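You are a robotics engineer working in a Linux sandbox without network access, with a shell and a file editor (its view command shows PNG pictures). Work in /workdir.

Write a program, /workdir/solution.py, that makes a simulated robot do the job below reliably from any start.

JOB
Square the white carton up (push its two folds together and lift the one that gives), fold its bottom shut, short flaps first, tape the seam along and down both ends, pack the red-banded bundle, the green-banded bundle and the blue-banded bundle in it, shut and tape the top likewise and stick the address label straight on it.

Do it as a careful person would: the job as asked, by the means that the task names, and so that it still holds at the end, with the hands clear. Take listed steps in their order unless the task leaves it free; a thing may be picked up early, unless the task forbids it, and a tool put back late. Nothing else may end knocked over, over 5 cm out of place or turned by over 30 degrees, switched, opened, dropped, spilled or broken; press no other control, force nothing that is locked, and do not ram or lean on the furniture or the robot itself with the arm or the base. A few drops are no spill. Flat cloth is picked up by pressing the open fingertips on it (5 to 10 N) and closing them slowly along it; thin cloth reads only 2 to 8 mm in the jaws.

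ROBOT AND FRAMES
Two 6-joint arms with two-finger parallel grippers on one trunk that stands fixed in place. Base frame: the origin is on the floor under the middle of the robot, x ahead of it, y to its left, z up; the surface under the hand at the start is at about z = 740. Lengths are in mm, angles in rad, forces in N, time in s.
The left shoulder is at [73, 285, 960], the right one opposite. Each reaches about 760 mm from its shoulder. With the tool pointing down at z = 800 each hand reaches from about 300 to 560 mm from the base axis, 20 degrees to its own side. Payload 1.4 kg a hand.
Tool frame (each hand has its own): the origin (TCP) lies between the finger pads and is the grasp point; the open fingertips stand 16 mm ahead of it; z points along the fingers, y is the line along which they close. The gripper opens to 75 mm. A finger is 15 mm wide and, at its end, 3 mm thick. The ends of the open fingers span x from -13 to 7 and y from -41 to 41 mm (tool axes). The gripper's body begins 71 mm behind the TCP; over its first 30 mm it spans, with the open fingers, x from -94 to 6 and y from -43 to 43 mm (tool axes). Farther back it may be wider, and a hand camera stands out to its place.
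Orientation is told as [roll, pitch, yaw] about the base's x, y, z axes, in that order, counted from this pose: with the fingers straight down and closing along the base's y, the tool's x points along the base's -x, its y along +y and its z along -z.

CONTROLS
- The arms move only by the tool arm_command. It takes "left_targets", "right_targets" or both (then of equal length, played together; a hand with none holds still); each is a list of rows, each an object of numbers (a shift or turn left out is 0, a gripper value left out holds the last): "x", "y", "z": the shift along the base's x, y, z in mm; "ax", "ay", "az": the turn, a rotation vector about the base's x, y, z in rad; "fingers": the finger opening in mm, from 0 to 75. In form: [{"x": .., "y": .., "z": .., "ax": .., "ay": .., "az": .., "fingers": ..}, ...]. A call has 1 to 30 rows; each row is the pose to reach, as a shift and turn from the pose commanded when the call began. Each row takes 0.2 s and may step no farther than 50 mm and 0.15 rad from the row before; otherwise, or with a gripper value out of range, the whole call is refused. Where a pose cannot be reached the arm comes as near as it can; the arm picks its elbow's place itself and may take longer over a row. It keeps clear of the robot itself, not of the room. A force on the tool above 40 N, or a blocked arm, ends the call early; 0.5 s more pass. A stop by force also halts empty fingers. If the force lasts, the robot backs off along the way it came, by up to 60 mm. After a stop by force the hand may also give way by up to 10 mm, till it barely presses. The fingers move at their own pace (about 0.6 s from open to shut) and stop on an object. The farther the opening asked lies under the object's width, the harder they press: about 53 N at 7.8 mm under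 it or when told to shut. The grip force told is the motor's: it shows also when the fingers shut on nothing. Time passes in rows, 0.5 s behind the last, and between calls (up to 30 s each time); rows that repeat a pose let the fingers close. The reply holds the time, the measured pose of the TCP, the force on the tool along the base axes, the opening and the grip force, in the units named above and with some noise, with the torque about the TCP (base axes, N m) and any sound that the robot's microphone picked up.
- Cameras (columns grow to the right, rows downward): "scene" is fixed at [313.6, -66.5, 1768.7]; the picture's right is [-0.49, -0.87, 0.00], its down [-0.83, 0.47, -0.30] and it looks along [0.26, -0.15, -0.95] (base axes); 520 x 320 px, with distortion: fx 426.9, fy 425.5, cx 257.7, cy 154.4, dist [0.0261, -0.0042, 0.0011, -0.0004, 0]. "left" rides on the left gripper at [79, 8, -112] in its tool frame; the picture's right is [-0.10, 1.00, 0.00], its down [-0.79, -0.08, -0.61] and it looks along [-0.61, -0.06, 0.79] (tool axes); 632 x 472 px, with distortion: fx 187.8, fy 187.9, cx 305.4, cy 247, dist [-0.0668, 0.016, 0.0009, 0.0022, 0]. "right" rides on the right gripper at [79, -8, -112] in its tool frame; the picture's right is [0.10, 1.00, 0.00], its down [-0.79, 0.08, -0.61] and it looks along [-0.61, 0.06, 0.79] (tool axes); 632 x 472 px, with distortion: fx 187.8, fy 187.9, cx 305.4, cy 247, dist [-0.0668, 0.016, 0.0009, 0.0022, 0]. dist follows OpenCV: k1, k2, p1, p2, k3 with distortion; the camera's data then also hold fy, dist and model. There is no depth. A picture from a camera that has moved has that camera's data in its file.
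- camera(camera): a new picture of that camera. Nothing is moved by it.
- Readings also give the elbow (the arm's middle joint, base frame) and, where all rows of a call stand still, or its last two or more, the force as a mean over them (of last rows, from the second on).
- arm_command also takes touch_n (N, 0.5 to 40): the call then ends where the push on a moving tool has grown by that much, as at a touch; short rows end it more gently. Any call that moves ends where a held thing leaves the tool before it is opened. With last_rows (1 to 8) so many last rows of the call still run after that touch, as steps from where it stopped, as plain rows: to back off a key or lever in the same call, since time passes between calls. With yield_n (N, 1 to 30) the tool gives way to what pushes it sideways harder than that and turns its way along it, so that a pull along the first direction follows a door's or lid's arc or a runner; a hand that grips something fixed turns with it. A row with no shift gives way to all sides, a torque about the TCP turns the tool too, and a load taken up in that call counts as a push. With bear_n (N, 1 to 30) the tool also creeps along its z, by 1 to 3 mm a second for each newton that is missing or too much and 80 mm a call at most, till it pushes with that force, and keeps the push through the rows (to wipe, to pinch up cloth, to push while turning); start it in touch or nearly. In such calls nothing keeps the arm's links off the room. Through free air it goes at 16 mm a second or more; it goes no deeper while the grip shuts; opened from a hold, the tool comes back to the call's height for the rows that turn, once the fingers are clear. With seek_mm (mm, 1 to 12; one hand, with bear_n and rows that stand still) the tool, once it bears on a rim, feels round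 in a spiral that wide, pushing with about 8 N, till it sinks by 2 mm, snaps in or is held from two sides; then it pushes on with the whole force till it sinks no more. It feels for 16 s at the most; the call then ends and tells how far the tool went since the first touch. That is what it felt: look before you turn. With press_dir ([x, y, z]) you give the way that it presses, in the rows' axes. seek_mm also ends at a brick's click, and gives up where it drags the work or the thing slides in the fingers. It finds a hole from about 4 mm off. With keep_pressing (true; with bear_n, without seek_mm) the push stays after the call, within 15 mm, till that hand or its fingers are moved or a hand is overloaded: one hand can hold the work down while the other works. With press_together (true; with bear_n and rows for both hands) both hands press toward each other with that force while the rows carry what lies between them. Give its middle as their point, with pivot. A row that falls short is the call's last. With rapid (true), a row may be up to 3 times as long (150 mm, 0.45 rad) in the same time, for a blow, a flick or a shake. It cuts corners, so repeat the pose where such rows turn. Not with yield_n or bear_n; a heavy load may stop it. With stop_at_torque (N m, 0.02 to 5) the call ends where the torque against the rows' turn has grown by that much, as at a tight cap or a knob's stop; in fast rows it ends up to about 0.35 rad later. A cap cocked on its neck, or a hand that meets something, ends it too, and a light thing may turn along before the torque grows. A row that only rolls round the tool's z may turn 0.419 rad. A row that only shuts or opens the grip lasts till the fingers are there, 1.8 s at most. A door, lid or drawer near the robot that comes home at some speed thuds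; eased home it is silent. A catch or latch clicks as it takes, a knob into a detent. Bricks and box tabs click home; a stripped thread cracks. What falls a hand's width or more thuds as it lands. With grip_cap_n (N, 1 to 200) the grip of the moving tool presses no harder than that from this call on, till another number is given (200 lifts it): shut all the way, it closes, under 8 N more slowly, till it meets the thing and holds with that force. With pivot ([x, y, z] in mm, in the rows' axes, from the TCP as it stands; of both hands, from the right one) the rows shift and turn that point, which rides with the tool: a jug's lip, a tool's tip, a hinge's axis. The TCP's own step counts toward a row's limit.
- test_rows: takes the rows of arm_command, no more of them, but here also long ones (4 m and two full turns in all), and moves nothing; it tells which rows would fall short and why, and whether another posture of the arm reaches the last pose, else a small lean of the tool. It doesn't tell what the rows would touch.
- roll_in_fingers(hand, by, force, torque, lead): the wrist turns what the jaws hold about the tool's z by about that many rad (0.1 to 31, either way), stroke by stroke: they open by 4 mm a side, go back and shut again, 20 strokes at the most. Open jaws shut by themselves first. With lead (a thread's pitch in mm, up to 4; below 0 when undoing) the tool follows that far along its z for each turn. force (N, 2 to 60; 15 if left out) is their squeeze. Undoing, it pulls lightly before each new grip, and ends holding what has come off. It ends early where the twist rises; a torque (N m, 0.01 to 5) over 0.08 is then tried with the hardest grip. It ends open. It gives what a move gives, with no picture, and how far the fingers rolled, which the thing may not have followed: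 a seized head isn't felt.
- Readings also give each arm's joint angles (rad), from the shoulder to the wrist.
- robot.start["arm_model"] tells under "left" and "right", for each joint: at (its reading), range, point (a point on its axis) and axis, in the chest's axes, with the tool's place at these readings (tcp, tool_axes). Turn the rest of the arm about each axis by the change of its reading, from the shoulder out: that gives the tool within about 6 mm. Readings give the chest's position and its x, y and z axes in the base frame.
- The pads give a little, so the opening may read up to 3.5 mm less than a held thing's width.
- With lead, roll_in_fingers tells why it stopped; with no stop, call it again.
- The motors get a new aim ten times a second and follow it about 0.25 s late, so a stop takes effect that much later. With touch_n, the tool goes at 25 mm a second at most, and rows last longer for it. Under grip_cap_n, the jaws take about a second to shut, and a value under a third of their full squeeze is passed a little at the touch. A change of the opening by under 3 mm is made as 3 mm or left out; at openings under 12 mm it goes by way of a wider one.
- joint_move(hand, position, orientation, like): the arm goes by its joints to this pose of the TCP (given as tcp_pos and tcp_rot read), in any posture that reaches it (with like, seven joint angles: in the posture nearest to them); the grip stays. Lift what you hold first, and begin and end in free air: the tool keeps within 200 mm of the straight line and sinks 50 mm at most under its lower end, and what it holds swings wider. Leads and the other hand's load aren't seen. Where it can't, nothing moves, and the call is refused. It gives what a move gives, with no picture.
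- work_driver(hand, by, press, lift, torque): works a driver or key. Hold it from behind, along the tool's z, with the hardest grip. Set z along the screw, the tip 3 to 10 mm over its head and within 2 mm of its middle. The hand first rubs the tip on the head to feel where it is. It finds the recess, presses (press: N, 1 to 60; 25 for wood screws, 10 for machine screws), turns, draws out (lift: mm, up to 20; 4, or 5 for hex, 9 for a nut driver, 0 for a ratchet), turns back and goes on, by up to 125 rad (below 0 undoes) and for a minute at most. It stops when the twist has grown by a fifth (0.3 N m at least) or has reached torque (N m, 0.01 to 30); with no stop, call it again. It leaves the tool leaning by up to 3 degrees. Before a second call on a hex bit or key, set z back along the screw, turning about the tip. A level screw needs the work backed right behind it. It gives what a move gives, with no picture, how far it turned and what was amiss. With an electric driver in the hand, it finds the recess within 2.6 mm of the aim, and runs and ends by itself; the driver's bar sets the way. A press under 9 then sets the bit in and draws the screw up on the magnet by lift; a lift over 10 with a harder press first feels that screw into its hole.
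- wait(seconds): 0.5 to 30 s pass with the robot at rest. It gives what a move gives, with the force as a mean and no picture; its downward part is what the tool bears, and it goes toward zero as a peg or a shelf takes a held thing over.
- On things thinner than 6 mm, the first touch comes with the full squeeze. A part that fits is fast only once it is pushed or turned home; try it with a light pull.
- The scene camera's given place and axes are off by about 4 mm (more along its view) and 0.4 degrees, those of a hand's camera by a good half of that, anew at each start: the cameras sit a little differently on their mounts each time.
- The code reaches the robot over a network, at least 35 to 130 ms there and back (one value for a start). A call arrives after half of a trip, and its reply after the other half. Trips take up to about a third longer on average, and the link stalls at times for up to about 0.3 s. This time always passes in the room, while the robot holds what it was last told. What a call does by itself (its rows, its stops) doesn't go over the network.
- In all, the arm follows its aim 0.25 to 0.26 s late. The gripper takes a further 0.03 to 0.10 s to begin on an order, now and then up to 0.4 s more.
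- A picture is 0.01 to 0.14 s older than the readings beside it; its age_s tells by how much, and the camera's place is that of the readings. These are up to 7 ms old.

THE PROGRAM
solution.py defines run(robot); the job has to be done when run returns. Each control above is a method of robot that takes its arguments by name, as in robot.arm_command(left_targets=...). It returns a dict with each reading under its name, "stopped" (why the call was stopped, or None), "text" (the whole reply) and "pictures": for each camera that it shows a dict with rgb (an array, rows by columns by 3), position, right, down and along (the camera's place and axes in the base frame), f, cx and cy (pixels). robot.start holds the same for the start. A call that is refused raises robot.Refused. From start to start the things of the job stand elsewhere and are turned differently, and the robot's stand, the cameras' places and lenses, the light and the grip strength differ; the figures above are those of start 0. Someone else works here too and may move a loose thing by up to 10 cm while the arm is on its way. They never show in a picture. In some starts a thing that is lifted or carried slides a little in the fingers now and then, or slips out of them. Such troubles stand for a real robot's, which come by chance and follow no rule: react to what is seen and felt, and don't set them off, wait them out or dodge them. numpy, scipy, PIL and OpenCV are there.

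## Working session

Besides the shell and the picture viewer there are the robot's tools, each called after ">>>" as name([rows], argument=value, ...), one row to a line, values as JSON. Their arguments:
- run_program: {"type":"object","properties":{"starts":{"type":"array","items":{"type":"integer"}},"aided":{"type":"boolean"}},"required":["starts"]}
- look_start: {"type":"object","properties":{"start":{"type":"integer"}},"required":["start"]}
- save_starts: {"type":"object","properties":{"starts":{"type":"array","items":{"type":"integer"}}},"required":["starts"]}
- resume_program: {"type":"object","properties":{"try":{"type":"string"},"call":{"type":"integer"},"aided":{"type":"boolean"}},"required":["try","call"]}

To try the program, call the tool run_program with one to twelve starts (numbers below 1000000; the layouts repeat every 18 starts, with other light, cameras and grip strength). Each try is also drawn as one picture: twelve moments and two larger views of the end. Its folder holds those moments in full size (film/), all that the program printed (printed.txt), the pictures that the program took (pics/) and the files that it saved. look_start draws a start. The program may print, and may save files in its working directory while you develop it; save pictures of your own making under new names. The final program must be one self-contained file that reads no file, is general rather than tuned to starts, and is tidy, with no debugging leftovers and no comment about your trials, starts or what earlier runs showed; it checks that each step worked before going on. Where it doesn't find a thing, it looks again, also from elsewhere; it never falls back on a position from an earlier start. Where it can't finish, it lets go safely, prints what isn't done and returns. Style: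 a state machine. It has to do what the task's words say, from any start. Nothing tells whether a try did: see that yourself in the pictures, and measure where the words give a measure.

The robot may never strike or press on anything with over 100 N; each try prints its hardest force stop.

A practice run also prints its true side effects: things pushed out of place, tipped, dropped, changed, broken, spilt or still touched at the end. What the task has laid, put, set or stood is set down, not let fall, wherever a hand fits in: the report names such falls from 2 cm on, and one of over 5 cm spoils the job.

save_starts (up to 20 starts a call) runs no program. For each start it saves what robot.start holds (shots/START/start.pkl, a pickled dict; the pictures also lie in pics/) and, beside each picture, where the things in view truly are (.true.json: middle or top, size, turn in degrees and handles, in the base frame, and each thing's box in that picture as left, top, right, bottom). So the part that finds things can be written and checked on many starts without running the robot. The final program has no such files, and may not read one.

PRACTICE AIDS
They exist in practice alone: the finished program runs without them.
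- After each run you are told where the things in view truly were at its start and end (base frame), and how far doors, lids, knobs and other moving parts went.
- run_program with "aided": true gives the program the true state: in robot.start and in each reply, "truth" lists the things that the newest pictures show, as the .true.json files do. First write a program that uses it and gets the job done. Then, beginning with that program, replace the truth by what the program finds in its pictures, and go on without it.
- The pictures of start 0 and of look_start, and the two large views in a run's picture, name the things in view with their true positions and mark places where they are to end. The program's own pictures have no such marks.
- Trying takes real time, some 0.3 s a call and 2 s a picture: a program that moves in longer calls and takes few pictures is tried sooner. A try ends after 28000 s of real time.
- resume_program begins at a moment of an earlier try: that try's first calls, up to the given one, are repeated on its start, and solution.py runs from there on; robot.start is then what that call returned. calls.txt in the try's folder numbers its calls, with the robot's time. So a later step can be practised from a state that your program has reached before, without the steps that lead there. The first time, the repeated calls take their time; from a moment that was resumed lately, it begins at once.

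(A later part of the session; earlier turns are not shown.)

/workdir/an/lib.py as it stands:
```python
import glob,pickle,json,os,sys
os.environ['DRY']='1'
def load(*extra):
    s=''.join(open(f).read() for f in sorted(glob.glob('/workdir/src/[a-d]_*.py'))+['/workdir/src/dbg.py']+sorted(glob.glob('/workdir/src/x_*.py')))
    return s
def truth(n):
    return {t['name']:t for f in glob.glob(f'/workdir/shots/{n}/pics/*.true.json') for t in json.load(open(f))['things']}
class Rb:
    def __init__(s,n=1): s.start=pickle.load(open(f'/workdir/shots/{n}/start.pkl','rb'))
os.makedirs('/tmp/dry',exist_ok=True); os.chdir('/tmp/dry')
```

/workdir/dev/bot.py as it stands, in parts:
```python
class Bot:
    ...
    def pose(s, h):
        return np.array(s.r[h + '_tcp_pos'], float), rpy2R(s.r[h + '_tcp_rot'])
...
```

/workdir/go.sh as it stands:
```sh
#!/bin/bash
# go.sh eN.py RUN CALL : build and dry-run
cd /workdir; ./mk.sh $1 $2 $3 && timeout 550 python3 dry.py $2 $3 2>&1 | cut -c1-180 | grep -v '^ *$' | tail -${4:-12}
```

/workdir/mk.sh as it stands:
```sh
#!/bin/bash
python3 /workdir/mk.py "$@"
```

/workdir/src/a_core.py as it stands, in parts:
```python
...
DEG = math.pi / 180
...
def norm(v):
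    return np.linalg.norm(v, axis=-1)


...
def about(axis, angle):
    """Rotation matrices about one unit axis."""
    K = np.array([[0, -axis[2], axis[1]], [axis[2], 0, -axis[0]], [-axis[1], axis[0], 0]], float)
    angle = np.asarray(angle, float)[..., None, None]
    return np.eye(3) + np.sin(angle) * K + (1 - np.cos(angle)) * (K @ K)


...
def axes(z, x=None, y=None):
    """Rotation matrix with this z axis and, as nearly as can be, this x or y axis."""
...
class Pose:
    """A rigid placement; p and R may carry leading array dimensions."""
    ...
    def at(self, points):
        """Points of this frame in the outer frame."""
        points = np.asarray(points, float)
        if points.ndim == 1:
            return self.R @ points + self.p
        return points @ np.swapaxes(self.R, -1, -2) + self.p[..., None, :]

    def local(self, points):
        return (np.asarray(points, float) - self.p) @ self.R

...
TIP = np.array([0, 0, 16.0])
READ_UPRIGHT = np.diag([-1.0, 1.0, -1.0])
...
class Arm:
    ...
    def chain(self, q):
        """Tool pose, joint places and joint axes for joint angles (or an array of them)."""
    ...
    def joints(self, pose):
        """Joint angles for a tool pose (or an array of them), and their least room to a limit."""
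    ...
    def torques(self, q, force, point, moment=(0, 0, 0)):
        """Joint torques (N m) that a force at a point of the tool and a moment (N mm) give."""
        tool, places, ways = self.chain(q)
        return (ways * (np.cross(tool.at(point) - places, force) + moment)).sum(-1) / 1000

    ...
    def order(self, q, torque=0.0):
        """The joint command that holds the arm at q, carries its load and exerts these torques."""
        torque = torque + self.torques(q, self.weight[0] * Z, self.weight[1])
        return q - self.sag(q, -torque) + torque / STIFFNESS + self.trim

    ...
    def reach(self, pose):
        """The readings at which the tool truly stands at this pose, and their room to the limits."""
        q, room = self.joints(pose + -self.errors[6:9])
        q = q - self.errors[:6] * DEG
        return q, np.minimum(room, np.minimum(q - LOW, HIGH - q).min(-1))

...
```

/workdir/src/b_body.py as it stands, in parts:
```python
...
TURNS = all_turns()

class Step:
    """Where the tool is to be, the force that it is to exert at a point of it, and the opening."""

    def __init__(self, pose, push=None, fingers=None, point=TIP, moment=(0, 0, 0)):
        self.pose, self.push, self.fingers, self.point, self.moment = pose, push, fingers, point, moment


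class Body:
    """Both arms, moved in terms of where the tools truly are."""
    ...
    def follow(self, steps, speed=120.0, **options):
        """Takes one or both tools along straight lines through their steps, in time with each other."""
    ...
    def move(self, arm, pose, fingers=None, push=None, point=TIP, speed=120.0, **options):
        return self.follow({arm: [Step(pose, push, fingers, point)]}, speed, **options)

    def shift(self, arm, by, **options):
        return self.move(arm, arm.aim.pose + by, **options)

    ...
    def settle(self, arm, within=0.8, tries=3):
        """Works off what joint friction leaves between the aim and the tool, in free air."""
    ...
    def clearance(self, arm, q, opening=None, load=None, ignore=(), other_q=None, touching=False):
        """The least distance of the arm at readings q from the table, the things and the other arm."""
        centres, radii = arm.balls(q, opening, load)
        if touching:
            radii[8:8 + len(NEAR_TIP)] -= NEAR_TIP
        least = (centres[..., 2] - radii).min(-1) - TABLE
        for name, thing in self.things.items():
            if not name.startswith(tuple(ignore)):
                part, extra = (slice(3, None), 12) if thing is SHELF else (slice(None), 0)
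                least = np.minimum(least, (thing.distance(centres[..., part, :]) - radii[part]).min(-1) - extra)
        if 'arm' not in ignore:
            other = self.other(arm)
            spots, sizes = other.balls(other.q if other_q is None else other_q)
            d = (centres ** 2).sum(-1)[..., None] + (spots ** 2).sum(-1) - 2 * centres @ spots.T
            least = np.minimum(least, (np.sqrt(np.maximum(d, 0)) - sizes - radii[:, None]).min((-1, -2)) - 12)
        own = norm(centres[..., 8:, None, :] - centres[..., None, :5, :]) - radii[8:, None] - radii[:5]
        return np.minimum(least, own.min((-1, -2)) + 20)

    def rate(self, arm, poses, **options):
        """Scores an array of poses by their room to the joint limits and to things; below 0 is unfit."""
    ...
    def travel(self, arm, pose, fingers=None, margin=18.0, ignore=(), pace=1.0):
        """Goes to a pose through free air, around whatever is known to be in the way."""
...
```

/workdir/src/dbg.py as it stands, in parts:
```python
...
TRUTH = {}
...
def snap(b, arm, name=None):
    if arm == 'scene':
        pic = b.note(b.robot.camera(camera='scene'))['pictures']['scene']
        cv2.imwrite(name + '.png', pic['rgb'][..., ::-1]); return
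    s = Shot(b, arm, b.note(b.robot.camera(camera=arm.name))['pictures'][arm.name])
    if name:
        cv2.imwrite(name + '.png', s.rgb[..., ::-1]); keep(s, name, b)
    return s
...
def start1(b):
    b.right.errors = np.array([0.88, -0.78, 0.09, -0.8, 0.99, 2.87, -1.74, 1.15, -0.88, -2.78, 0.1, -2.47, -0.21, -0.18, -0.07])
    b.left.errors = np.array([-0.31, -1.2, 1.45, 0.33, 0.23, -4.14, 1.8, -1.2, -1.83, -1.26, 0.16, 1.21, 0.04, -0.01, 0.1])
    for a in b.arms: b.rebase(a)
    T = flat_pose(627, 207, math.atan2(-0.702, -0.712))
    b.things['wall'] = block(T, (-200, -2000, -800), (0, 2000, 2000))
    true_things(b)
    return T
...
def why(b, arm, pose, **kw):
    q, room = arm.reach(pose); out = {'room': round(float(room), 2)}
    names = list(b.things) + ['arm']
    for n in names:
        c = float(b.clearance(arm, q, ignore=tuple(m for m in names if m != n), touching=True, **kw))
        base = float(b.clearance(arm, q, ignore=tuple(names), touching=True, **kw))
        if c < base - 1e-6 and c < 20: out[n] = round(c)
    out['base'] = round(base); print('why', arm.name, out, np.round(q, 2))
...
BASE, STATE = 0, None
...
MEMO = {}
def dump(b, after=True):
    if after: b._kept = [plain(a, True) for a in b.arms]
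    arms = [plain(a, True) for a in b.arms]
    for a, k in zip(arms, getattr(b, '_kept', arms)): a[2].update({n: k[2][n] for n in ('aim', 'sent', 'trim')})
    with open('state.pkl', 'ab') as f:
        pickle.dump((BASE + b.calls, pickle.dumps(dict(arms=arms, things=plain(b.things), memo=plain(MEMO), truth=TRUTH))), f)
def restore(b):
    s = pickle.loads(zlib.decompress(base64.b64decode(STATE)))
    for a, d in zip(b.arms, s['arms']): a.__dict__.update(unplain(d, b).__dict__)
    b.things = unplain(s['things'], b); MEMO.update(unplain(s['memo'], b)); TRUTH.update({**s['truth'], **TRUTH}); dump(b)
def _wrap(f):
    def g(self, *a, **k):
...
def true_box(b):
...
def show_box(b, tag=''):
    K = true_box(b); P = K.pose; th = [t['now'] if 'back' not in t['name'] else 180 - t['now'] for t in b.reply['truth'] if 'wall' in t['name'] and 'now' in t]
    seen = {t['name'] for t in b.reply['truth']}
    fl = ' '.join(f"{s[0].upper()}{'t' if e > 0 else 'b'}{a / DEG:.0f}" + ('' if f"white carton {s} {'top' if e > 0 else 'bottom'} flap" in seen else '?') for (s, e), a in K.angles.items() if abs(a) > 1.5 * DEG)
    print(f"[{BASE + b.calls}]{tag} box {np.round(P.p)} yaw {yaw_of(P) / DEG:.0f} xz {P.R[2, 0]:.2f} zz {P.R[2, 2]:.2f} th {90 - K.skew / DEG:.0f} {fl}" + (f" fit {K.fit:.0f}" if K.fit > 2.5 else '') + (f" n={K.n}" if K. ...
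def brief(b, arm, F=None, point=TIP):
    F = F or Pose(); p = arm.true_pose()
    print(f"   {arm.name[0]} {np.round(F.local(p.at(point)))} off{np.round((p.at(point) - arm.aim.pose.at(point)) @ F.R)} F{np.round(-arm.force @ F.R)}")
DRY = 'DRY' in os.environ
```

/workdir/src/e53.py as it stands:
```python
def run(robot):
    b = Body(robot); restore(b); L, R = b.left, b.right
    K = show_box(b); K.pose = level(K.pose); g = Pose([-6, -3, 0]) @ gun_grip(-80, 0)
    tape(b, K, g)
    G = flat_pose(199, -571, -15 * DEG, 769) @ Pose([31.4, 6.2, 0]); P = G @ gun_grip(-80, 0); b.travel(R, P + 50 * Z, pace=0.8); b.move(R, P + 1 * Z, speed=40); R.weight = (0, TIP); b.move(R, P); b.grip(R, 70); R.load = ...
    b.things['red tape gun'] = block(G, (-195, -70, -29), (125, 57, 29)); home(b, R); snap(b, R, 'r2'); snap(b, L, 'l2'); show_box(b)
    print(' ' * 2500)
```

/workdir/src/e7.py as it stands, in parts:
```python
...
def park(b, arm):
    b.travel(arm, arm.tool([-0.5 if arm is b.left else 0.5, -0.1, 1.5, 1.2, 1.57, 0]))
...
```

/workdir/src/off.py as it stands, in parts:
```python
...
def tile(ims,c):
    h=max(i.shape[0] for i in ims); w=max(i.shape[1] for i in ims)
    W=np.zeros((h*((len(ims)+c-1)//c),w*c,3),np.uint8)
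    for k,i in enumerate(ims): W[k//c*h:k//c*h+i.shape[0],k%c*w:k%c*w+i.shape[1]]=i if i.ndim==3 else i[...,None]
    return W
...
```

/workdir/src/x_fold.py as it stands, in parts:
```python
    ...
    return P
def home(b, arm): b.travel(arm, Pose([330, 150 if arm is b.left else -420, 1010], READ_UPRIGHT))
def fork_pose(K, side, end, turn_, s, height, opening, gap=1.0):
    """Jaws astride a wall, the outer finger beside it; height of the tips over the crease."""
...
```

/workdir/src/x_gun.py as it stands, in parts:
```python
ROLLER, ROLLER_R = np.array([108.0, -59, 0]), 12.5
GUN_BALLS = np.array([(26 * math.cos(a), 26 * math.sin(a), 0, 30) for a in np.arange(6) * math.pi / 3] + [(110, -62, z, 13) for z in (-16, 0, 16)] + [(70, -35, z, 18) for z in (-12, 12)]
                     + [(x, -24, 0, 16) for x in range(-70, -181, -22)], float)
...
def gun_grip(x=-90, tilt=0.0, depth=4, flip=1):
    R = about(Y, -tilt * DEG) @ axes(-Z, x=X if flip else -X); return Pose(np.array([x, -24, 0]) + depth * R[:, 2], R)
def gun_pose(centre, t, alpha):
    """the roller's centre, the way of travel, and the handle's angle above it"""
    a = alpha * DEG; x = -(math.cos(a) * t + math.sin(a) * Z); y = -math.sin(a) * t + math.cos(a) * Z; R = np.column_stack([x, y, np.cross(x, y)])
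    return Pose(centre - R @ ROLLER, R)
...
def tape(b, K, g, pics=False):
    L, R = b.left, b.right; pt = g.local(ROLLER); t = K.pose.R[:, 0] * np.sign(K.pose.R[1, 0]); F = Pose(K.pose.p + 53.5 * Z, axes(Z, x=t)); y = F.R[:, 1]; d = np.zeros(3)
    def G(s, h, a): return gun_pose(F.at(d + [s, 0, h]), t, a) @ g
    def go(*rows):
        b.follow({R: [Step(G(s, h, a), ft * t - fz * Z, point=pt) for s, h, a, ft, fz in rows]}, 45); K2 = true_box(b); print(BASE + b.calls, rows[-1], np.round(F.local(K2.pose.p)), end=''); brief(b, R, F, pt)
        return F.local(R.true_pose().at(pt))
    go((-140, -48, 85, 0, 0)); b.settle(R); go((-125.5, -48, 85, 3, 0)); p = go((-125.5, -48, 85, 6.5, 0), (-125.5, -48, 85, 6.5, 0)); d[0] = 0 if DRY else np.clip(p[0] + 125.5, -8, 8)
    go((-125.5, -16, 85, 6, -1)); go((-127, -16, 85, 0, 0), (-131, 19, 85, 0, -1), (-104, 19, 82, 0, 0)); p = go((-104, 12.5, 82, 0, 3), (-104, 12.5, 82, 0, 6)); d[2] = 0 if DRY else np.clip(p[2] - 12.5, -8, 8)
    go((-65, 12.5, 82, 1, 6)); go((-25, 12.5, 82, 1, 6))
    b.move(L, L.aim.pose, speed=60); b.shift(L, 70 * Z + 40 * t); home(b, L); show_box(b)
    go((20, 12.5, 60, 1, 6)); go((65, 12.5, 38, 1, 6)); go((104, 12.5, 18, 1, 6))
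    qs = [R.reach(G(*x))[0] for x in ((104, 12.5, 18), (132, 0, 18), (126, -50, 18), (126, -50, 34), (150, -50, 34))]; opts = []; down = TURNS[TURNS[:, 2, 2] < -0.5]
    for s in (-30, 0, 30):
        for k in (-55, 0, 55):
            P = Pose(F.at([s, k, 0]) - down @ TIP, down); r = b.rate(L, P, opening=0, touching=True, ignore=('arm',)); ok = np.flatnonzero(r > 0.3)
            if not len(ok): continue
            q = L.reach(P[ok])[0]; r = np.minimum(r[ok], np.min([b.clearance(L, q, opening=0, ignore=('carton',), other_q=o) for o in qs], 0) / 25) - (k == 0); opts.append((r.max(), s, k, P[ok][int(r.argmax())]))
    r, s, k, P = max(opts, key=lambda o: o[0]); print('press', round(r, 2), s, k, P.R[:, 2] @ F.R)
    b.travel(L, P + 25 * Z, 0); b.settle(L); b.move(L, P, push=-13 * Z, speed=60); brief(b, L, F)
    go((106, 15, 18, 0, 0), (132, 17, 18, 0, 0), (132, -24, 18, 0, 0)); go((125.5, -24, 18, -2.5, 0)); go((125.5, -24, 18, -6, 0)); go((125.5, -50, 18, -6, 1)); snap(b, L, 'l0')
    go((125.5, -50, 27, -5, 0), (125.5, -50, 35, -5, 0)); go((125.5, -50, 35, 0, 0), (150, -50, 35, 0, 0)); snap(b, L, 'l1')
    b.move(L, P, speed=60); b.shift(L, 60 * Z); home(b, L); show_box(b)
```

```bash
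cd /workdir; cat > an/probe3.py <<'EOF'
exec(open('/workdir/an/lib.py').read()); exec(load())
import re
b = Body(Rb(1)); L, R = b.left, b.right; L.fingers = R.fingers = 0
D, lf, rf = pickle.load(open('/workdir/runs/068_start1/probe.pkl', 'rb'))
rows = []
for l, r, t in D:
    m = re.search(r'\(row (\d+): ([^;]*); short by ([\d.]+) mm', t)
    k = int(m.group(1)) - 1 if m else len(l) - 1
    (TL, pl, _), (TR, pr, _) = L.chain(l[k]), R.chain(r[k])
    def line(T, p): return np.vstack([np.linspace(p[2], p[3], 11), np.linspace(p[3], p[4], 4)[1:], np.linspace(p[4], T.p, 11)[1:]])
    a, c = line(TL, pl), line(TR, pr); d = norm(a[:, None] - c); i, j = np.unravel_index(d.argmin(), d.shape)
    rows.append((bool(m), round(d.min()), i, j, float(m.group(3)) if m else 0, k))
for h in (True, False):
    print(h, sorted([(int(x[1]), int(x[2]), int(x[3])) for x in rows if x[0] == h], key=lambda x: (min(x[1:]), max(x[1:]))))
EOF
python3 an/probe3.py | tr -d ' ' | fold -w 200
```

```text
True[(90,4,11),(126,12,4),(93,11,6),(119,9,10),(118,11,10),(119,11,10),(125,11,10),(120,12,10),(133,12,10),(112,13,10),(107,13,10),(120,15,10),(94,17,10),(119,17,10),(126,10,18),(72,23,10),(132,11,13)
,(67,11,23),(62,11,23),(52,11,23),(122,13,12),(120,13,12),(142,13,12),(116,13,12),(126,16,12),(129,12,18),(61,12,21),(75,12,23),(47,12,23),(51,12,23),(43,12,23),(127,13,13),(118,13,13),(126,13,13),(13
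4,13,14),(123,14,13),(125,14,13),(107,13,14),(125,13,14),(135,13,14),(138,13,14),(121,13,15),(123,15,13),(104,13,15),(123,15,13),(102,13,16),(123,16,13),(122,13,16),(118,13,16),(100,13,16),(126,13,16)
,(136,13,16),(133,13,17),(128,17,13),(122,13,17),(123,13,17),(127,13,17),(123,13,18),(95,13,18),(126,18,13),(110,13,18),(141,19,13),(105,13,19),(92,20,13),(151,20,13),(113,20,13),(64,21,13),(81,21,13)
,(59,13,21),(102,13,21),(41,13,23),(41,13,23),(52,13,23),(69,23,13),(92,13,23),(89,23,13),(109,14,17),(115,14,18),(129,19,14),(104,14,21),(111,14,22),(69,14,23),(92,23,14),(69,23,14),(67,14,23),(128,1
9,15),(134,21,15),(94,22,15),(47,15,23),(83,15,23),(80,15,23),(90,23,15),(65,15,23),(78,15,23),(67,15,23),(83,15,23),(109,21,16),(62,16,22),(116,23,16),(45,16,23),(47,16,23),(119,17,17),(118,19,17),(8
3,17,20),(105,21,17),(99,17,22),(111,17,22),(40,17,23),(79,23,17),(71,23,17),(112,18,19),(131,18,19),(111,21,18),(133,22,18),(112,18,23),(99,23,18),(58,19,23),(96,23,19),(57,23,19),(92,19,23),(78,19,2
3),(434,19,23),(107,21,20),(66,20,22),(74,20,23),(103,20,23),(48,23,20),(112,21,23),(115,23,22),(71,23,22),(254,22,23),(59,22,23),(75,23,23),(71,23,23)]
False[(108,7,9),(161,12,10),(116,10,14),(135,14,10),(106,16,10),(101,11,23),(49,12,23),(110,13,16),(140,13,18),(137,13,20),(93,13,21),(47,13,23),(129,14,18),(98,20,14),(81,14,22),(92,16,15),(135,19,15
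),(133,19,15),(59,15,22),(46,15,23),(105,16,21),(115,16,21),(61,21,16),(77,16,22),(81,22,16),(45,16,23),(49,16,23),(28,16,23),(42,16,23),(164,17,18),(110,19,17),(138,22,17),(47,17,22),(62,17,23),(110,
17,23),(71,17,23),(77,17,23),(121,17,23),(111,19,18),(108,18,19),(97,18,20),(56,18,21),(92,18,21),(52,21,18),(98,22,18),(145,22,18),(72,18,23),(51,18,23),(76,18,23),(81,18,23),(41,18,23),(72,18,23),(3
4,18,23),(33,18,23),(37,18,23),(105,18,23),(68,18,23),(42,18,23),(111,20,19),(47,19,22),(41,23,19),(49,19,23),(53,19,23),(45,19,23),(49,23,19),(33,19,23),(23,23,19),(88,19,23),(68,19,23),(56,23,19),(2
4,19,23),(62,20,20),(103,20,21),(93,21,20),(79,21,20),(190,22,20),(65,20,22),(50,20,23),(40,20,23),(26,20,23),(79,23,20),(17,20,23),(52,20,23),(23,20,23),(30,20,23),(23,23,20),(130,23,20),(42,20,23),(
53,23,20),(31,23,20),(27,21,21),(110,21,22),(49,22,21),(58,22,21),(35,21,22),(51,23,21),(88,23,21),(102,23,21),(91,23,21),(71,21,23),(27,23,21),(34,21,23),(61,23,21),(62,23,21),(36,21,23),(30,22,22),(
116,23,22),(94,23,22),(23,22,23),(39,22,23),(67,23,22),(84,23,22),(86,23,23),(53,23,23),(107,23,23),(96,23,23),(132,23,23),(56,23,23),(113,23,23),(60,23,23),(54,23,23),(61,23,23),(52,23,23),(50,23,23)
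,(91,23,23),(83,23,23)]
```

```bash
cd /workdir; cat > an/probe2.py <<'EOF'
exec(open('/workdir/an/lib.py').read()); exec(load())
import re
from scipy.optimize import minimize, differential_evolution
b = Body(Rb(1)); L, R = b.left, b.right
D, lf, rf = pickle.load(open('/workdir/runs/068_start1/probe.pkl', 'rb'))
QL, QR, hit = [], [], []
for l, r, t in D:
    m = re.search(r'\(row (\d+): ([^;]*); short by ([\d.]+) mm', t)
    if not m: QL.append(l[-1]); QR.append(r[-1]); hit.append(0); continue
    k = int(m.group(1)) - 1
    QL += [l[k], l[k - 2]]; QR += [r[k], r[k - 2]]; hit += [1, 0]
hit = np.array(hit); CL, CR = L.chain(np.array(QL)), R.chain(np.array(QR))
def segs(C, p):
    T, pl, _ = C; x0, z0, x1, z1 = p[:4]
    return [np.linspace(pl[:, 2], pl[:, 3], 9, axis=1), np.linspace(pl[:, 3], pl[:, 4], 3, axis=1), np.linspace(T.at([x0, 0, z0]), T.at([x1, 0, z1]), 7, axis=1)]
def dist(p):
    A, B = segs(CL, p), segs(CR, p); thr = np.array([[p[4], p[5], p[6]], [p[5], p[7], p[8]], [p[6], p[8], p[9]]])
    return np.min([norm(a[:, :, None] - c[:, None]).min((1, 2)) - thr[i, j] for i, a in enumerate(A) for j, c in enumerate(B)], 0)
def cost(p): d = dist(p); return np.log1p((np.clip(d * (2 * hit - 1), 0, None) / 3) ** 2).sum()
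r = differential_evolution(cost, [(-80, 20), (-220, -100), (-80, 20), (-150, 10)] + [(0, 150)] * 6, maxiter=100, popsize=8, seed=1, polish=False)
r = minimize(cost, r.x, method='Nelder-Mead', options=dict(maxfev=2500)); print(r.x, r.fun); d = dist(r.x); e = d * (2 * hit - 1); print(np.round(np.sort(e)[::-1][:40])); print(hit[np.argsort(-e)[:40]])
EOF
time python3 an/probe2.py
```

```text
[-79.72 -96.83 -10.41 -37.07  47.12 105.43  83.89 131.58  78.77  29.29] 229.93071318155083
[387. 156.  50.  48.  43.  41.  40.  35.  34.  30.  27.  25.  23.  23.  22.  20.  20.  20.  19.  18.  16.  15.  15.  15.  14.  14.  14.  13.  13.  13.  13.  13.  13.  12.  12.  12.  12.  12.  12.
  12.]
[1 1 1 1 1 1 1 1 1 1 1 1 0 1 1 1 0 0 1 1 0 1 0 1 0 1 0 1 0 1 0 1 1 0 0 1 1 0 1 0]
real	0m27.777s
user	0m21.041s
sys	0m6.873s
```

```bash
cd /workdir; cat > an/probe2.py <<'EOF'
exec(open('/workdir/an/lib.py').read()); exec(load())
import re
from scipy.optimize import minimize, differential_evolution
b = Body(Rb(1)); L, R = b.left, b.right
D, lf, rf = pickle.load(open('/workdir/runs/068_start1/probe.pkl', 'rb'))
QL, QR, hit, K = [], [], [], []
for l, r, t in D:
    m = re.search(r'\(row (\d+): ([^;]*); short by ([\d.]+) mm', t)
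    if not m: QL.append(l[-1]); QR.append(r[-1]); hit.append(0); continue
    k = int(m.group(1)) - 1; K.append((k, float(m.group(3))))
    if k < 8: continue
    QL += [l[k], l[k - 2]]; QR += [r[k], r[k - 2]]; hit += [1, 0]
print(sorted(K)[:8], np.percentile([k[1] for k in K], [0, 10, 50, 90, 100]))
hit = np.array(hit); CL, CR = L.chain(np.array(QL)), R.chain(np.array(QR))
def balls(C, p):
    T, pl, _ = C; H = p[2:].reshape(-1, 3)
    pts = [np.linspace(pl[:, 2], pl[:, 3], 7, axis=1), np.linspace(pl[:, 3], pl[:, 4], 3, axis=1)[:, 1:], T.at(np.c_[H[:, 0], 0 * H[:, 0], H[:, 1]])]
    return np.concatenate(pts, 1), np.r_[[p[0]] * 7, [p[1]] * 2, H[:, 2]]
def dist(p):
    a, r = balls(CL, p); c, s = balls(CR, p); return (norm(a[:, :, None] - c[:, None]) - r[:, None] - s).min((1, 2))
def cost(p): d = dist(p); return np.log1p((np.clip(d * (2 * hit - 1), 0, None) / 4) ** 2).sum()
r = differential_evolution(cost, [(20, 80), (20, 80)] + [(-120, 100), (-220, 10), (0, 90)] * 3, maxiter=150, popsize=8, seed=1, polish=False)
r = minimize(cost, r.x, method='Nelder-Mead', options=dict(maxfev=2500)); print(r.x, r.fun); d = dist(r.x); e = d * (2 * hit - 1); print(np.round(np.sort(e)[::-1][:40])); print(hit[np.argsort(-e)[:40]])
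EOF
time python3 an/probe2.py
```

```text
[(2, 192.0), (3, 85.0), (12, 6.0), (13, 6.0), (14, 4.0), (14, 4.0), (15, 3.0), (15, 5.0)] [  3.    3.3   6.   10.  192. ]
[ 55.71  66.01 -59.16 -91.38  29.12  -1.82 -20.51   2.52  77.64 -95.68  -4.36] 162.16694099393004
[40. 40. 37. 34. 33. 32. 29. 26. 23. 23. 21. 19. 19. 18. 16. 16. 16. 16. 15. 15. 15. 15. 14. 14. 14. 14. 13. 13. 13. 13. 12. 12. 11. 11. 11. 11. 10. 10.  9.  9.]
[1 1 1 1 1 1 1 1 0 1 1 0 1 1 0 0 1 0 1 1 1 1 0 1 0 0 1 1 0 1 0 1 0 1 1 0 1 1 0 1]
real	0m24.161s
user	0m19.483s
sys	0m4.843s
```

```bash
cd /workdir; python3 - <<'EOF'
import re
p='src/b_body.py'; s=open(p).read()
old=s[s.index("        if 'arm' not in ignore:\n"):s.index("        own = norm(centres")]
new='''        if 'arm' not in ignore:
            other = self.other(arm)
            places = [other.q, other.joints(other.sent)[0]] if other_q is None else other_q
            spots, sizes = other.balls(np.reshape(places, (-1, 6)))
            spots, sizes = spots.reshape(-1, 3), np.tile(padded(sizes), len(spots))
            d = (centres ** 2).sum(-1)[..., None] + (spots ** 2).sum(-1) - 2 * centres @ spots.T
            least = np.minimum(least, (np.sqrt(np.maximum(d, 0)) - sizes - padded(radii)[:, None]).min((-1, -2)))
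'''
s=s.replace(old,new)
s=s.replace('''class Step:''','''def padded(radii):
    """The radii of an arm's balls with the room that the robot keeps between its arms' links."""
    return radii + np.where(radii >= 35, 24, np.where(radii >= 19, 14, 4))


class Step:''')
open(p,'w').write(s)
p='src/x_fold.py'; s=open(p).read()
s=s.replace("def home(b, arm): b.travel(arm, Pose([330, 150 if arm is b.left else -420, 1010], READ_UPRIGHT))","def home(b, arm): b.travel(arm, Pose([330, 150 if arm is b.left else -420, 1010], READ_UPRIGHT))\ndef park(b): b.travel(b.left, Pose([380, 260, 1210], axes([1, -0.3, -0.6], x=-Z)))")
open(p,'w').write(s)
p='src/x_gun.py'; s=open(p).read()
s=s.replace("b.shift(L, 70 * Z + 40 * t); home(b, L)","b.shift(L, 70 * Z + 40 * t); park(b)").replace("b.shift(L, 60 * Z); home(b, L)","b.shift(L, 60 * Z); park(b)")
s=s.replace("q = L.reach(P[ok])[0]; r = np.minimum(r[ok], np.min([b.clearance(L, q, opening=0, ignore=('carton',), other_q=o) for o in qs], 0) / 25) - (k == 0)","q = L.reach(P[ok])[0]; q = np.array([q, [L.order(x, L.torques(x, -13 * Z, TIP)) for x in q]]); r = np.minimum(r[ok], b.clearance(L, q, opening=0, ignore=('carton',), other_q=qs).min(0) / 25) - (k == 0)")
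open(p,'w').write(s)
EOF
cat > an/pk.py <<'EOF'
exec(open('/workdir/an/lib.py').read()); exec(load())
b = Body(Rb(1)); start1(b); P = Pose([380, 260, 1210], axes([1, -0.3, -0.6], x=-Z)); why(b, b.left, P)
EOF
python3 an/pk.py; ./go.sh e53.py 066 220 30
```

```text
why left {'room': 0.56, 'base': 93} [ 0.02 -0.28  1.41  0.97  1.33 -0.07]
state of call 220
[220] box [ 452. -172.  866.] yaw -93 xz -0.00 zz -1.00 th 87 Lb90 Rb90 Fb90 Bb90 fit 3
221 (-140, -48, 85, 0, 0) [  0.   0. -54.]   r [-138.    1.  -49.] off[ 2.  1. -1.] F[-0. -1.  5.]
223 (-125.5, -48, 85, 3, 0) [  0.   0. -54.]   r [-92.   3. -46.] off[34.  3.  2.] F[-0. -1.  5.]
224 (-125.5, -48, 85, 6.5, 0) [  0.   0. -54.]   r [-56.   9. -42.] off[69.  9.  6.] F[-0. -1.  5.]
225 (-125.5, -16, 85, 6, -1) [  0.   0. -54.]   r [-61.   4.   1.] off[65.  4. 17.] F[-0. -1.  5.]
226 (-104, 19, 82, 0, 0) [  0.   0. -54.]   r [-100.    6.   19.] off[ 4.  6. -0.] F[-0. -1.  5.]
227 (-104, 12.5, 82, 0, 6) [  0.   0. -54.]   r [-106.   47.  -47.] off[ -2.  47. -59.] F[-0. -1.  5.]
228 (-65, 12.5, 82, 1, 6) [  0.   0. -54.]   r [-59.  45. -44.] off[  6.  45. -57.] F[-0. -1.  5.]
229 (-25, 12.5, 82, 1, 6) [  0.   0. -54.]   r [-20.  44. -42.] off[  5.  44. -55.] F[-0. -1.  5.]
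[232] box [ 452. -172.  866.] yaw -93 xz -0.00 zz -1.00 th 87 Lb90 Rb90 Fb90 Bb90 fit 3
233 (20, 12.5, 60, 1, 6) [  0.   0. -54.]   r [ 37.  33. -36.] off[ 17.  33. -49.] F[-0. -1.  5.]
234 (65, 12.5, 38, 1, 6) [  0.   0. -54.]   r [ 92.  29. -42.] off[ 27.  29. -54.] F[-0. -1.  5.]
235 (104, 12.5, 18, 1, 6) [  0.   0. -54.]   r [129.  29. -52.] off[ 25.  29. -65.] F[-0. -1.  5.]
press -2.01 30 55 [-0.59 -0.23 -0.77]
   l [65. 73.  1.] off[35. 18.  1.] F[  1.   1. -11.]
241 (132, -24, 18, 0, 0) [  0.   0. -54.]   r [133.  34. -42.] off[  1.  34. -18.] F[-0. -1.  5.]
242 (125.5, -24, 18, -2.5, 0) [  0.   0. -54.]   r [111.  41. -37.] off[-15.  41. -13.] F[-0. -1.  5.]
243 (125.5, -24, 18, -6, 0) [  0.   0. -54.]   r [ 91.  52. -29.] off[-34.  52.  -5.] F[-0. -1.  5.]
244 (125.5, -50, 18, -6, 1) [  0.   0. -54.]   r [ 93.  52. -64.] off[-32.  52. -14.] F[-0. -1.  5.]
246 (125.5, -50, 35, -5, 0) [  0.   0. -54.]   r [ 81.  48. -56.] off[-44.  48.  -6.] F[-0. -1.  5.]
247 (150, -50, 35, 0, 0) [  0.   0. -54.]   r [151.  32. -67.] off[  1.  32. -17.] F[-0. -1.  5.]
[251] box [ 452. -172.  866.] yaw -93 xz -0.00 zz -1.00 th 87 Lb90 Rb90 Fb90 Bb90 fit 3
     {'name': 'red tape gun', 'centre': [437.0, -371.0, 1019.0], 'size': [307.0, 125.0, 58.0], 'yaw': -84.0, 'tilt': 91, 'foot_top_z': [861.0, 1178.0], 'handles': [[438.0, -346.0, 
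[260] box [ 452. -172.  866.] yaw -93 xz -0.00 zz -1.00 th 87 Lb90 Rb90 Fb90 Bb90 fit 3
```

```bash
cd /workdir; cat an/work2.py | head -50; cat > an/near.py <<'EOF'
exec(open('/workdir/an/lib.py').read()); exec(load())
b = Body(Rb(1)); L, R = b.left, b.right; L.fingers = 0; R.fingers = 22
down = TURNS[TURNS[:, 2, 2] < -0.35]
def trial(c, ta, top, gx=-80, tilt=0, verbose=False):
    g = gun_grip(gx, tilt); t = about(Z, ta * DEG) @ X; F = Pose([*c, top], axes(Z, x=t)); pt = g.local(ROLLER)
    R.load = np.c_[g.local(GUN_BALLS[:, :3]), GUN_BALLS[:, 3]]; R.weight = (4.0, g.local([0, -8, 0]))
    qs = []; rooms = []
    for s, h, a, f in ((104, 12.5, 18, -6 * Z), (132, 15, 18, 0 * Z), (126, -50, 18, -6 * t), (126, -50, 34, -5 * t)):
        q, room = R.reach(gun_pose(F.at([s, 0, h]), t, a) @ g); qs += [q, R.order(q, R.torques(q, f, pt))]; rooms.append(min(room, b.clearance(R, q, ignore=('arm',)) / 100))
    opts = []
    for s in (-30, 30, 80):
        for k in (-55, 55):
            P = Pose(F.at([s, k, 0]) - down @ TIP, down); r = b.rate(L, P, opening=0, touching=True, ignore=('arm',)); ok = np.flatnonzero(r > 0.5)
            if not len(ok): continue
            q = L.reach(P[ok])[0]; q = np.array([q, [L.order(x, L.torques(x, -12 * Z, TIP)) for x in q]]); r = b.clearance(L, q, opening=0, other_q=qs).min(0); opts.append((r.max(), s, k, P[ok][int(r.argmax())], q[:, r.argmax()]))
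    if not opts: return None
    r, s, k, P, q = max(opts, key=lambda o: o[0])
    if verbose:
        a, ra = L.balls(q); c, rc = R.balls(np.array(qs)); d = norm(a[:, None, :, None] - c[None, :, None]) - padded(ra)[:, None] - padded(rc); print(np.unravel_index(d.argmin(), d.shape), P.R[:, 2])
    return round(min(rooms), 2), round(r), s, k
if __name__ == '__main__':
  for top in (920, 847):
    for c in ((450, -170), (450, -110), (490, -170), (420, -200)):
        print(top, c, [(ta, trial(c, ta, top)) for ta in (87, 100, 112, 125)])
  trial((450, -170), 87, 920, verbose=True); trial((450, -170), 100, 920, verbose=True)
EOF
time python3 an/near.py | sed 's/np.float64//g'
```

```text
exec(open('/workdir/an/lib.py').read()); exec(load())
b=Body(Rb(1)); L,R=b.left,b.right
R.fingers=22
def heel(spot,way,tilt=47):
    a=tilt*DEG; Rm=axes(way*math.sin(a)-Z*math.cos(a),x=Z); return Pose(spot-Rm@np.array([-13,0,16.]),Rm)
down=TURNS[TURNS[:,2,2]<-0.3]
def cr(arm,P,**k):
    q,room=arm.reach(P); return f'{room.min():5.2f}/{b.clearance(arm,q,**k).min():4.0f}'
def test(cx,cy,ty,top,gx,tilt):
    g=gun_grip(gx,tilt); load_=np.c_[g.local(GUN_BALLS[:,:3]),GUN_BALLS[:,3]]
    t=np.array([math.cos(ty*DEG),math.sin(ty*DEG),0]); y=np.cross(Z,t); c=np.array([cx,cy,top])
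    G=stack([gun_pose(c+s*t+h*Z,t,a)@g for s,h,a in [(-135,-45,85),(-125,14,85),(-30,12.5,70),(70,12.5,45),(113,13,18),(126,-45,18),(126,-45,34),(150,-45,34)]])
    q=R.reach(G)[0]; o=f'{cx,cy,ty,top,gx,tilt} start '+cr(R,G[:4],load=load_,ignore=('arm',))+' end '+cr(R,G[4:],load=load_,ignore=('arm',))
    R.load=load_
    for sg in (1,):
        o+=' bar '+cr(L,stack([bar_pose(c+85*t+h*Z+k*y,-t,sg) for h,k in ((85,75),(85,-75),(0,0))]),opening=75,other_q=q[2])
    best=(-99,)
    for s in (0,45,85):
        for k in (-55,0,55):
            P=Pose(c+s*t+k*y-down@TIP,down); ql,room=L.reach(P); ok=room>0.08
            if ok.any():
                m=np.min([b.clearance(L,ql[ok],opening=0,other_q=o_) for o_ in q[5:7]],0); best=max(best,(round(m.max()),s,k,str(np.round(down[ok][m.argmax()][:,2],1))))
    R.load=np.zeros((0,4))
    print(o,'press',*best,'heel',cr(R,stack([heel(c+s*t+h*Z,t,a) for s,h,a in ((-50,85,57),(60,0,47),(130,77,37))]),ignore=('arm',),opening=0))
for top in (847,920):
  for a in [(430,-150,90),(450,-130,95),(470,-150,95),(440,-110,90),(420,-110,85),(470,-110,100)]:
    for gx,tilt in ((-80,0),(-80,-12)): test(*a,top,gx,tilt)
920 (450, -170) [(87, ((0.39), -57, 80, 55)), (100, ((0.42), -44, 80, 55)), (112, ((0.21), -45, 80, 55)), (125, ((0.2), -14, 80, -55))]
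920 (450, -110) [(87, ((0.16), -38, 80, 55)), (100, ((0.44), -42, 80, 55)), (112, ((0.22), -43, 30, 55)), (125, ((0.21), -17, 80, -55))]
920 (490, -170) [(87, ((0.45), -65, 80, 55)), (100, ((0.59), -54, 80, 55)), (112, ((0.31), -53, 80, 55)), (125, ((0.21), -29, 80, -55))]
920 (420, -200) [(87, ((0.36), -56, 80, 55)), (100, ((0.28), -42, 80, 55)), (112, ((0.21), -38, 80, -55)), (125, ((0.12), 9, 80, -55))]
847 (450, -170) [(87, ((0.39), -50, 80, 55)), (100, ((0.06), -36, 30, 55)), (112, ((-0.46), -24, 80, -55)), (125, ((-0.52), 5, 80, -55))]
847 (450, -110) [(87, ((0.26), -35, 30, 55)), (100, ((0.09), -36, 30, 55)), (112, ((-0.44), -29, -30, 55)), (125, ((-0.52), 3, 80, -55))]
847 (490, -170) [(87, ((0.4), -53, 80, 55)), (100, ((0.4), -43, 80, 55)), (112, ((-0.13), -37, 30, 55)), (125, ((-0.52), -11, 80, -55))]
847 (420, -200) [(87, ((0.36), -48, 80, 55)), (100, ((-0.22), -40, 30, 55)), (112, ((-0.52), -12, 80, -55)), (125, ((-0.52), 20, 80, -55))]
(np.int64(1), np.int64(3), np.int64(4), np.int64(6)) [-0.03 -0.72 -0.7 ]
(np.int64(1), np.int64(3), np.int64(4), np.int64(5)) [ 0.32 -0.41 -0.85]
real	0m28.120s
user	0m22.160s
sys	0m6.104s
```

```bash
cd /workdir; python3 - <<'EOF'
p='an/near.py'; s=open(p).read()
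s=s.replace("((104, 12.5, 18, -6 * Z), (132, 15, 18, 0 * Z), (126, -50, 18, -6 * t), (126, -50, 34, -5 * t))","((126, -22, 0, -6 * t), (126, -66, 0, -6 * t), (126, -66, CUT, -5 * t))").replace("-12 * Z","-9 * Z").replace("for s in (-30, 30, 80)","for s in (40, 85)")
s=s[:s.index("if __name__")]+'''
for CUT in (0, 32):
 for gx, tilt in ((-80, 0), (-72, -15), (-72, 15)):
  for top in (920, 847):
    print(CUT, gx, tilt, top, *[(c, ta, trial(c, ta, top, gx, tilt)) for c, ta in (((450, -170), 87), ((450, -120), 87), ((450, -150), 100))])
'''
open(p,'w').write(s)
EOF
time python3 an/near.py | sed 's/np.float64//g'
```

```text
0 -80 0 920 ((450, -170), 87, ((0.37), -11, 85, 55)) ((450, -120), 87, ((0.06), 8, 40, 55)) ((450, -150), 100, ((0.04), -7, 40, 55))
0 -80 0 847 ((450, -170), 87, ((0.12), -6, 85, 55)) ((450, -120), 87, ((-0.46), 29, 40, 55)) ((450, -150), 100, ((-0.19), -3, 40, 55))
0 -72 -15 920 ((450, -170), 87, ((0.48), -20, 40, 55)) ((450, -120), 87, ((0.44), -6, 85, 55)) ((450, -150), 100, ((0.04), -4, 40, 55))
0 -72 -15 847 ((450, -170), 87, ((0.25), -16, 40, 55)) ((450, -120), 87, ((0.1), 6, 40, 55)) ((450, -150), 100, ((-0.08), -4, 40, 55))
0 -72 15 920 ((450, -170), 87, ((0.12), -5, 40, 55)) ((450, -120), 87, ((-0.97), 10, 40, 55)) ((450, -150), 100, ((0.08), -9, 40, 55))
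0 -72 15 847 ((450, -170), 87, ((-0.27), 1, 85, 55)) ((450, -120), 87, ((-1.32), 1, 40, 55)) ((450, -150), 100, ((-0.17), -1, 40, 55))
32 -80 0 920 ((450, -170), 87, ((0.37), -33, 85, 55)) ((450, -120), 87, ((0.06), -36, 40, 55)) ((450, -150), 100, ((0.04), -24, 85, 55))
32 -80 0 847 ((450, -170), 87, ((0.12), -38, 85, 55)) ((450, -120), 87, ((-0.46), -21, 85, 55)) ((450, -150), 100, ((-0.19), -22, 40, 55))
32 -72 -15 920 ((450, -170), 87, ((0.3), -32, 40, 55)) ((450, -120), 87, ((0.42), -11, 40, 55)) ((450, -150), 100, ((0.04), -22, 40, 55))
32 -72 -15 847 ((450, -170), 87, ((0.13), -33, 40, 55)) ((450, -120), 87, ((0.1), -18, 40, 55)) ((450, -150), 100, ((-0.08), -22, 40, 55))
32 -72 15 920 ((450, -170), 87, ((0.12), -62, 85, 55)) ((450, -120), 87, ((-0.97), -43, 85, 55)) ((450, -150), 100, ((0.08), -44, 85, -55))
32 -72 15 847 ((450, -170), 87, ((-0.27), -52, 85, 55)) ((450, -120), 87, ((-1.32), -44, 40, 55)) ((450, -150), 100, ((-0.17), -27, 40, -55))
real	0m22.727s
user	0m18.080s
sys	0m4.840s
```

```bash
cd /workdir; python3 - <<'EOF'
p='src/x_gun.py'; s=open(p).read()
i=s.index("    go((20, 12.5, 60, 1, 6))")
s=s[:i]+'''    go((20, 12.5, 60, 1, 6)); go((65, 12.5, 38, 1, 6)); go((104, 12.5, 18, 1, 6)); go((106, 15, 18, 0, 0), (133, 17, 10, 0, 0), (133, -24, 0, 0, 0)); b.settle(R); MEMO['d'] = d
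    near(b, K, g)
def near(b, K, g):
    L, R = b.left, b.right; pt = g.local(ROLLER); t = K.pose.R[:, 0] * np.sign(K.pose.R[1, 0]); F = Pose(K.pose.p + 53.5 * Z, axes(Z, x=t)); d = MEMO['d']
    def G(s, h, a): return gun_pose(F.at(d + [s, 0, h]), t, a) @ g
    def go(*rows):
        b.follow({R: [Step(G(s, h, a), ft * t - fz * Z, point=pt) for s, h, a, ft, fz in rows]}, 45); K2 = true_box(b); print(BASE + b.calls, rows[-1], np.round(F.local(K2.pose.p)), end=''); brief(b, R, F, pt)
    qs = [R.reach(G(*x))[0] for x in ((126, -24, 0), (126, -66, 0), (126, -66, 32))]; qs += [R.order(q, R.torques(q, -6 * t, pt)) for q in qs]; opts = []; down = TURNS[TURNS[:, 2, 2] < -0.4]; push = -9 * Z + 2.5 * t
    for s in (40, 65, 85):
        for k in (-55, 55):
            P = Pose(F.at([s, k, 0]) - down @ TIP, down); r = b.rate(L, P, opening=0, touching=True, ignore=('arm',)); ok = np.flatnonzero(r > 0.4)
            if not len(ok): continue
            q = L.reach(P[ok])[0]; q = np.array([q, [L.order(x, L.torques(x, push, TIP)) for x in q]]); r = b.clearance(L, q, opening=0, ignore=('carton',), other_q=qs).min(0); opts.append((r.max(), s, k, P[ok][int(r.argmax())]))
    r, s, k, P = max(opts, key=lambda o: o[0]); print('press', round(r, 2), s, k, P.R[:, 2] @ F.R)
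    b.travel(L, P + 25 * Z, 0); b.settle(L); b.move(L, P, push=-4 * Z, speed=60); b.move(L, P, push=push, speed=60); brief(b, L, F)
    go((125.5, -24, 0, -2.5, 0)); go((125.5, -24, 0, -6, 0)); go((125.5, -66, 0, -6, 1)); snap(b, L, 'l0')
    for a in (12, 22, 28, 34): go((125.5, -66, a, -5, 0))
    go((125.5, -66, 32, 0, 0), (150, -66, 20, 0, 0)); snap(b, L, 'l1')
    b.move(L, P, speed=60); b.shift(L, 60 * Z); park(b); show_box(b)
'''
open(p,'w').write(s)
EOF
./go.sh e53.py 066 220 22 | cut -c1-150
```

```text
state of call 220
226 (-104, 19, 82, 0, 0) [  0.   0. -54.]   r [-100.    6.   19.] off[ 4.  6. -0.] F[-0. -1.  5.]
227 (-104, 12.5, 82, 0, 6) [  0.   0. -54.]   r [-106.   47.  -47.] off[ -2.  47. -59.] F[-0. -1.  5.]
228 (-65, 12.5, 82, 1, 6) [  0.   0. -54.]   r [-59.  45. -44.] off[  6.  45. -57.] F[-0. -1.  5.]
229 (-25, 12.5, 82, 1, 6) [  0.   0. -54.]   r [-20.  44. -42.] off[  5.  44. -55.] F[-0. -1.  5.]
[232] box [ 452. -172.  866.] yaw -93 xz -0.00 zz -1.00 th 87 Lb90 Rb90 Fb90 Bb90 fit 3
233 (20, 12.5, 60, 1, 6) [  0.   0. -54.]   r [ 37.  33. -36.] off[ 17.  33. -49.] F[-0. -1.  5.]
234 (65, 12.5, 38, 1, 6) [  0.   0. -54.]   r [ 92.  29. -42.] off[ 27.  29. -54.] F[-0. -1.  5.]
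235 (104, 12.5, 18, 1, 6) [  0.   0. -54.]   r [129.  29. -52.] off[ 25.  29. -65.] F[-0. -1.  5.]
236 (133, -24, 0, 0, 0) [  0.   0. -54.]   r [136.  35. -44.] off[  3.  35. -20.] F[-0. -1.  5.]
press -38.15 85 55 [ 0.03 -0.46 -0.89]
   l [111.  60.  43.] off[26.  5. 43.] F[  1.   1. -11.]
246 (125.5, -24, 0, -2.5, 0) [  0.   0. -54.]   r [116.  26. -51.] off[-10.  26. -27.] F[-0. -1.  5.]
247 (125.5, -24, 0, -6, 0) [  0.   0. -54.]   r [101.  37. -52.] off[-25.  37. -28.] F[-0. -1.  5.]
248 (125.5, -66, 0, -6, 1) [  0.   0. -54.]   r [ 102.   36. -104.] off[-23.  36. -38.] F[-0. -1.  5.]
250 (125.5, -66, 12, -5, 0) [  0.   0. -54.]   r [101.  33. -85.] off[-24.  33. -19.] F[-0. -1.  5.]
251 (125.5, -66, 22, -5, 0) [  0.   0. -54.]   r [ 95.  33. -80.] off[-31.  33. -14.] F[-0. -1.  5.]
252 (125.5, -66, 28, -5, 0) [  0.   0. -54.]   r [ 90.  34. -78.] off[-35.  34. -12.] F[-0. -1.  5.]
253 (125.5, -66, 34, -5, 0) [  0.   0. -54.]   r [ 86.  34. -78.] off[-40.  34. -12.] F[-0. -1.  5.]
254 (150, -66, 20, 0, 0) [  0.   0. -54.]   r [156.  17. -88.] off[  6.  17. -22.] F[-0. -1.  5.]
[258] box [ 452. -172.  866.] yaw -93 xz -0.00 zz -1.00 th 87 Lb90 Rb90 Fb90 Bb90 fit 3
     {'name': 'red tape gun', 'centre': [437.0, -371.0, 1019.0], 'size': [307.0, 125.0, 58.0], 'yaw': -84.0, 'tilt': 91, 'foot_top_z': [861.0, 1178.0]
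[267] box [ 452. -172.  866.] yaw -93 xz -0.00 zz -1.00 th 87 Lb90 Rb90 Fb90 Bb90 fit 3
```

```bash
cd /workdir; sed -i "s/b.travel(L, P + 25 \* Z, 0); b.settle(L); b.move(L, P, push=-4 \* Z, speed=60);/b.travel(L, P + 25 * Z, 0); brief(b, L, F); b.settle(L); brief(b, L, F); print(L.trim, L.reach(P)); b.move(L, P, push=-4 * Z, speed=60); brief(b, L, F);/" src/x_gun.py; ./go.sh e53.py 066 220 18 | cut -c1-150 | head -8
```

```text
state of call 220
236 (133, -24, 0, 0, 0) [  0.   0. -54.]   r [136.  35. -44.] off[  3.  35. -20.] F[-0. -1.  5.]
press -38.15 85 55 [ 0.03 -0.46 -0.89]
   l [ 75.  33. 100.] off[-10. -22.  75.] F[  1.   1. -11.]
   l [ 69.  34. 115.] off[-16. -21.  90.] F[  1.   1. -11.]
[ 0.02 -0.04  0.04 -0.04  0.04  0.04] (array([0.9 , 0.71, 1.07, 1.03, 1.94, 1.43]), np.float64(0.4958845984488325))
   l [78. 45. 72.] off[ -7. -10.  72.] F[  1.   1. -11.]
   l [111.  60.  43.] off[26.  5. 43.] F[  1.   1. -11.]
```

```bash
cd /workdir; sed -i "s/ brief(b, L, F); b.settle(L); brief(b, L, F); print(L.trim, L.reach(P));/ b.settle(L);/" src/x_gun.py
python3 - <<'EOF'
p='src/dbg.py'; s=open(p).read()
s=s.replace("TRUTH.update({**s['truth'], **TRUTH}); dump(b)","TRUTH.update({**s['truth'], **TRUTH}); dump(b)\n    if DRY: b.robot.P = {a.name: (a.sent.p, a.sent.R) for a in b.arms}")
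open(p,'w').write(s)
EOF
./go.sh e53.py 066 220 16 | cut -c1-150 | head -5
```

```text
state of call 220
237 (104, 12.5, 18, 1, 6) [  0.   0. -54.]   r [119.  -1. -26.] off[ 15.  -1. -39.] F[-0. -1.  5.]
238 (133, -24, 0, 0, 0) [  0.   0. -54.]   r [130.   1. -11.] off[-3.  1. 13.] F[-0. -1.  5.]
press -37.18 65 55 [ 0.03 -0.46 -0.89]
   l [ 76.  68. -24.] off[ 11.  13. -24.] F[  1.   1. -11.]
```

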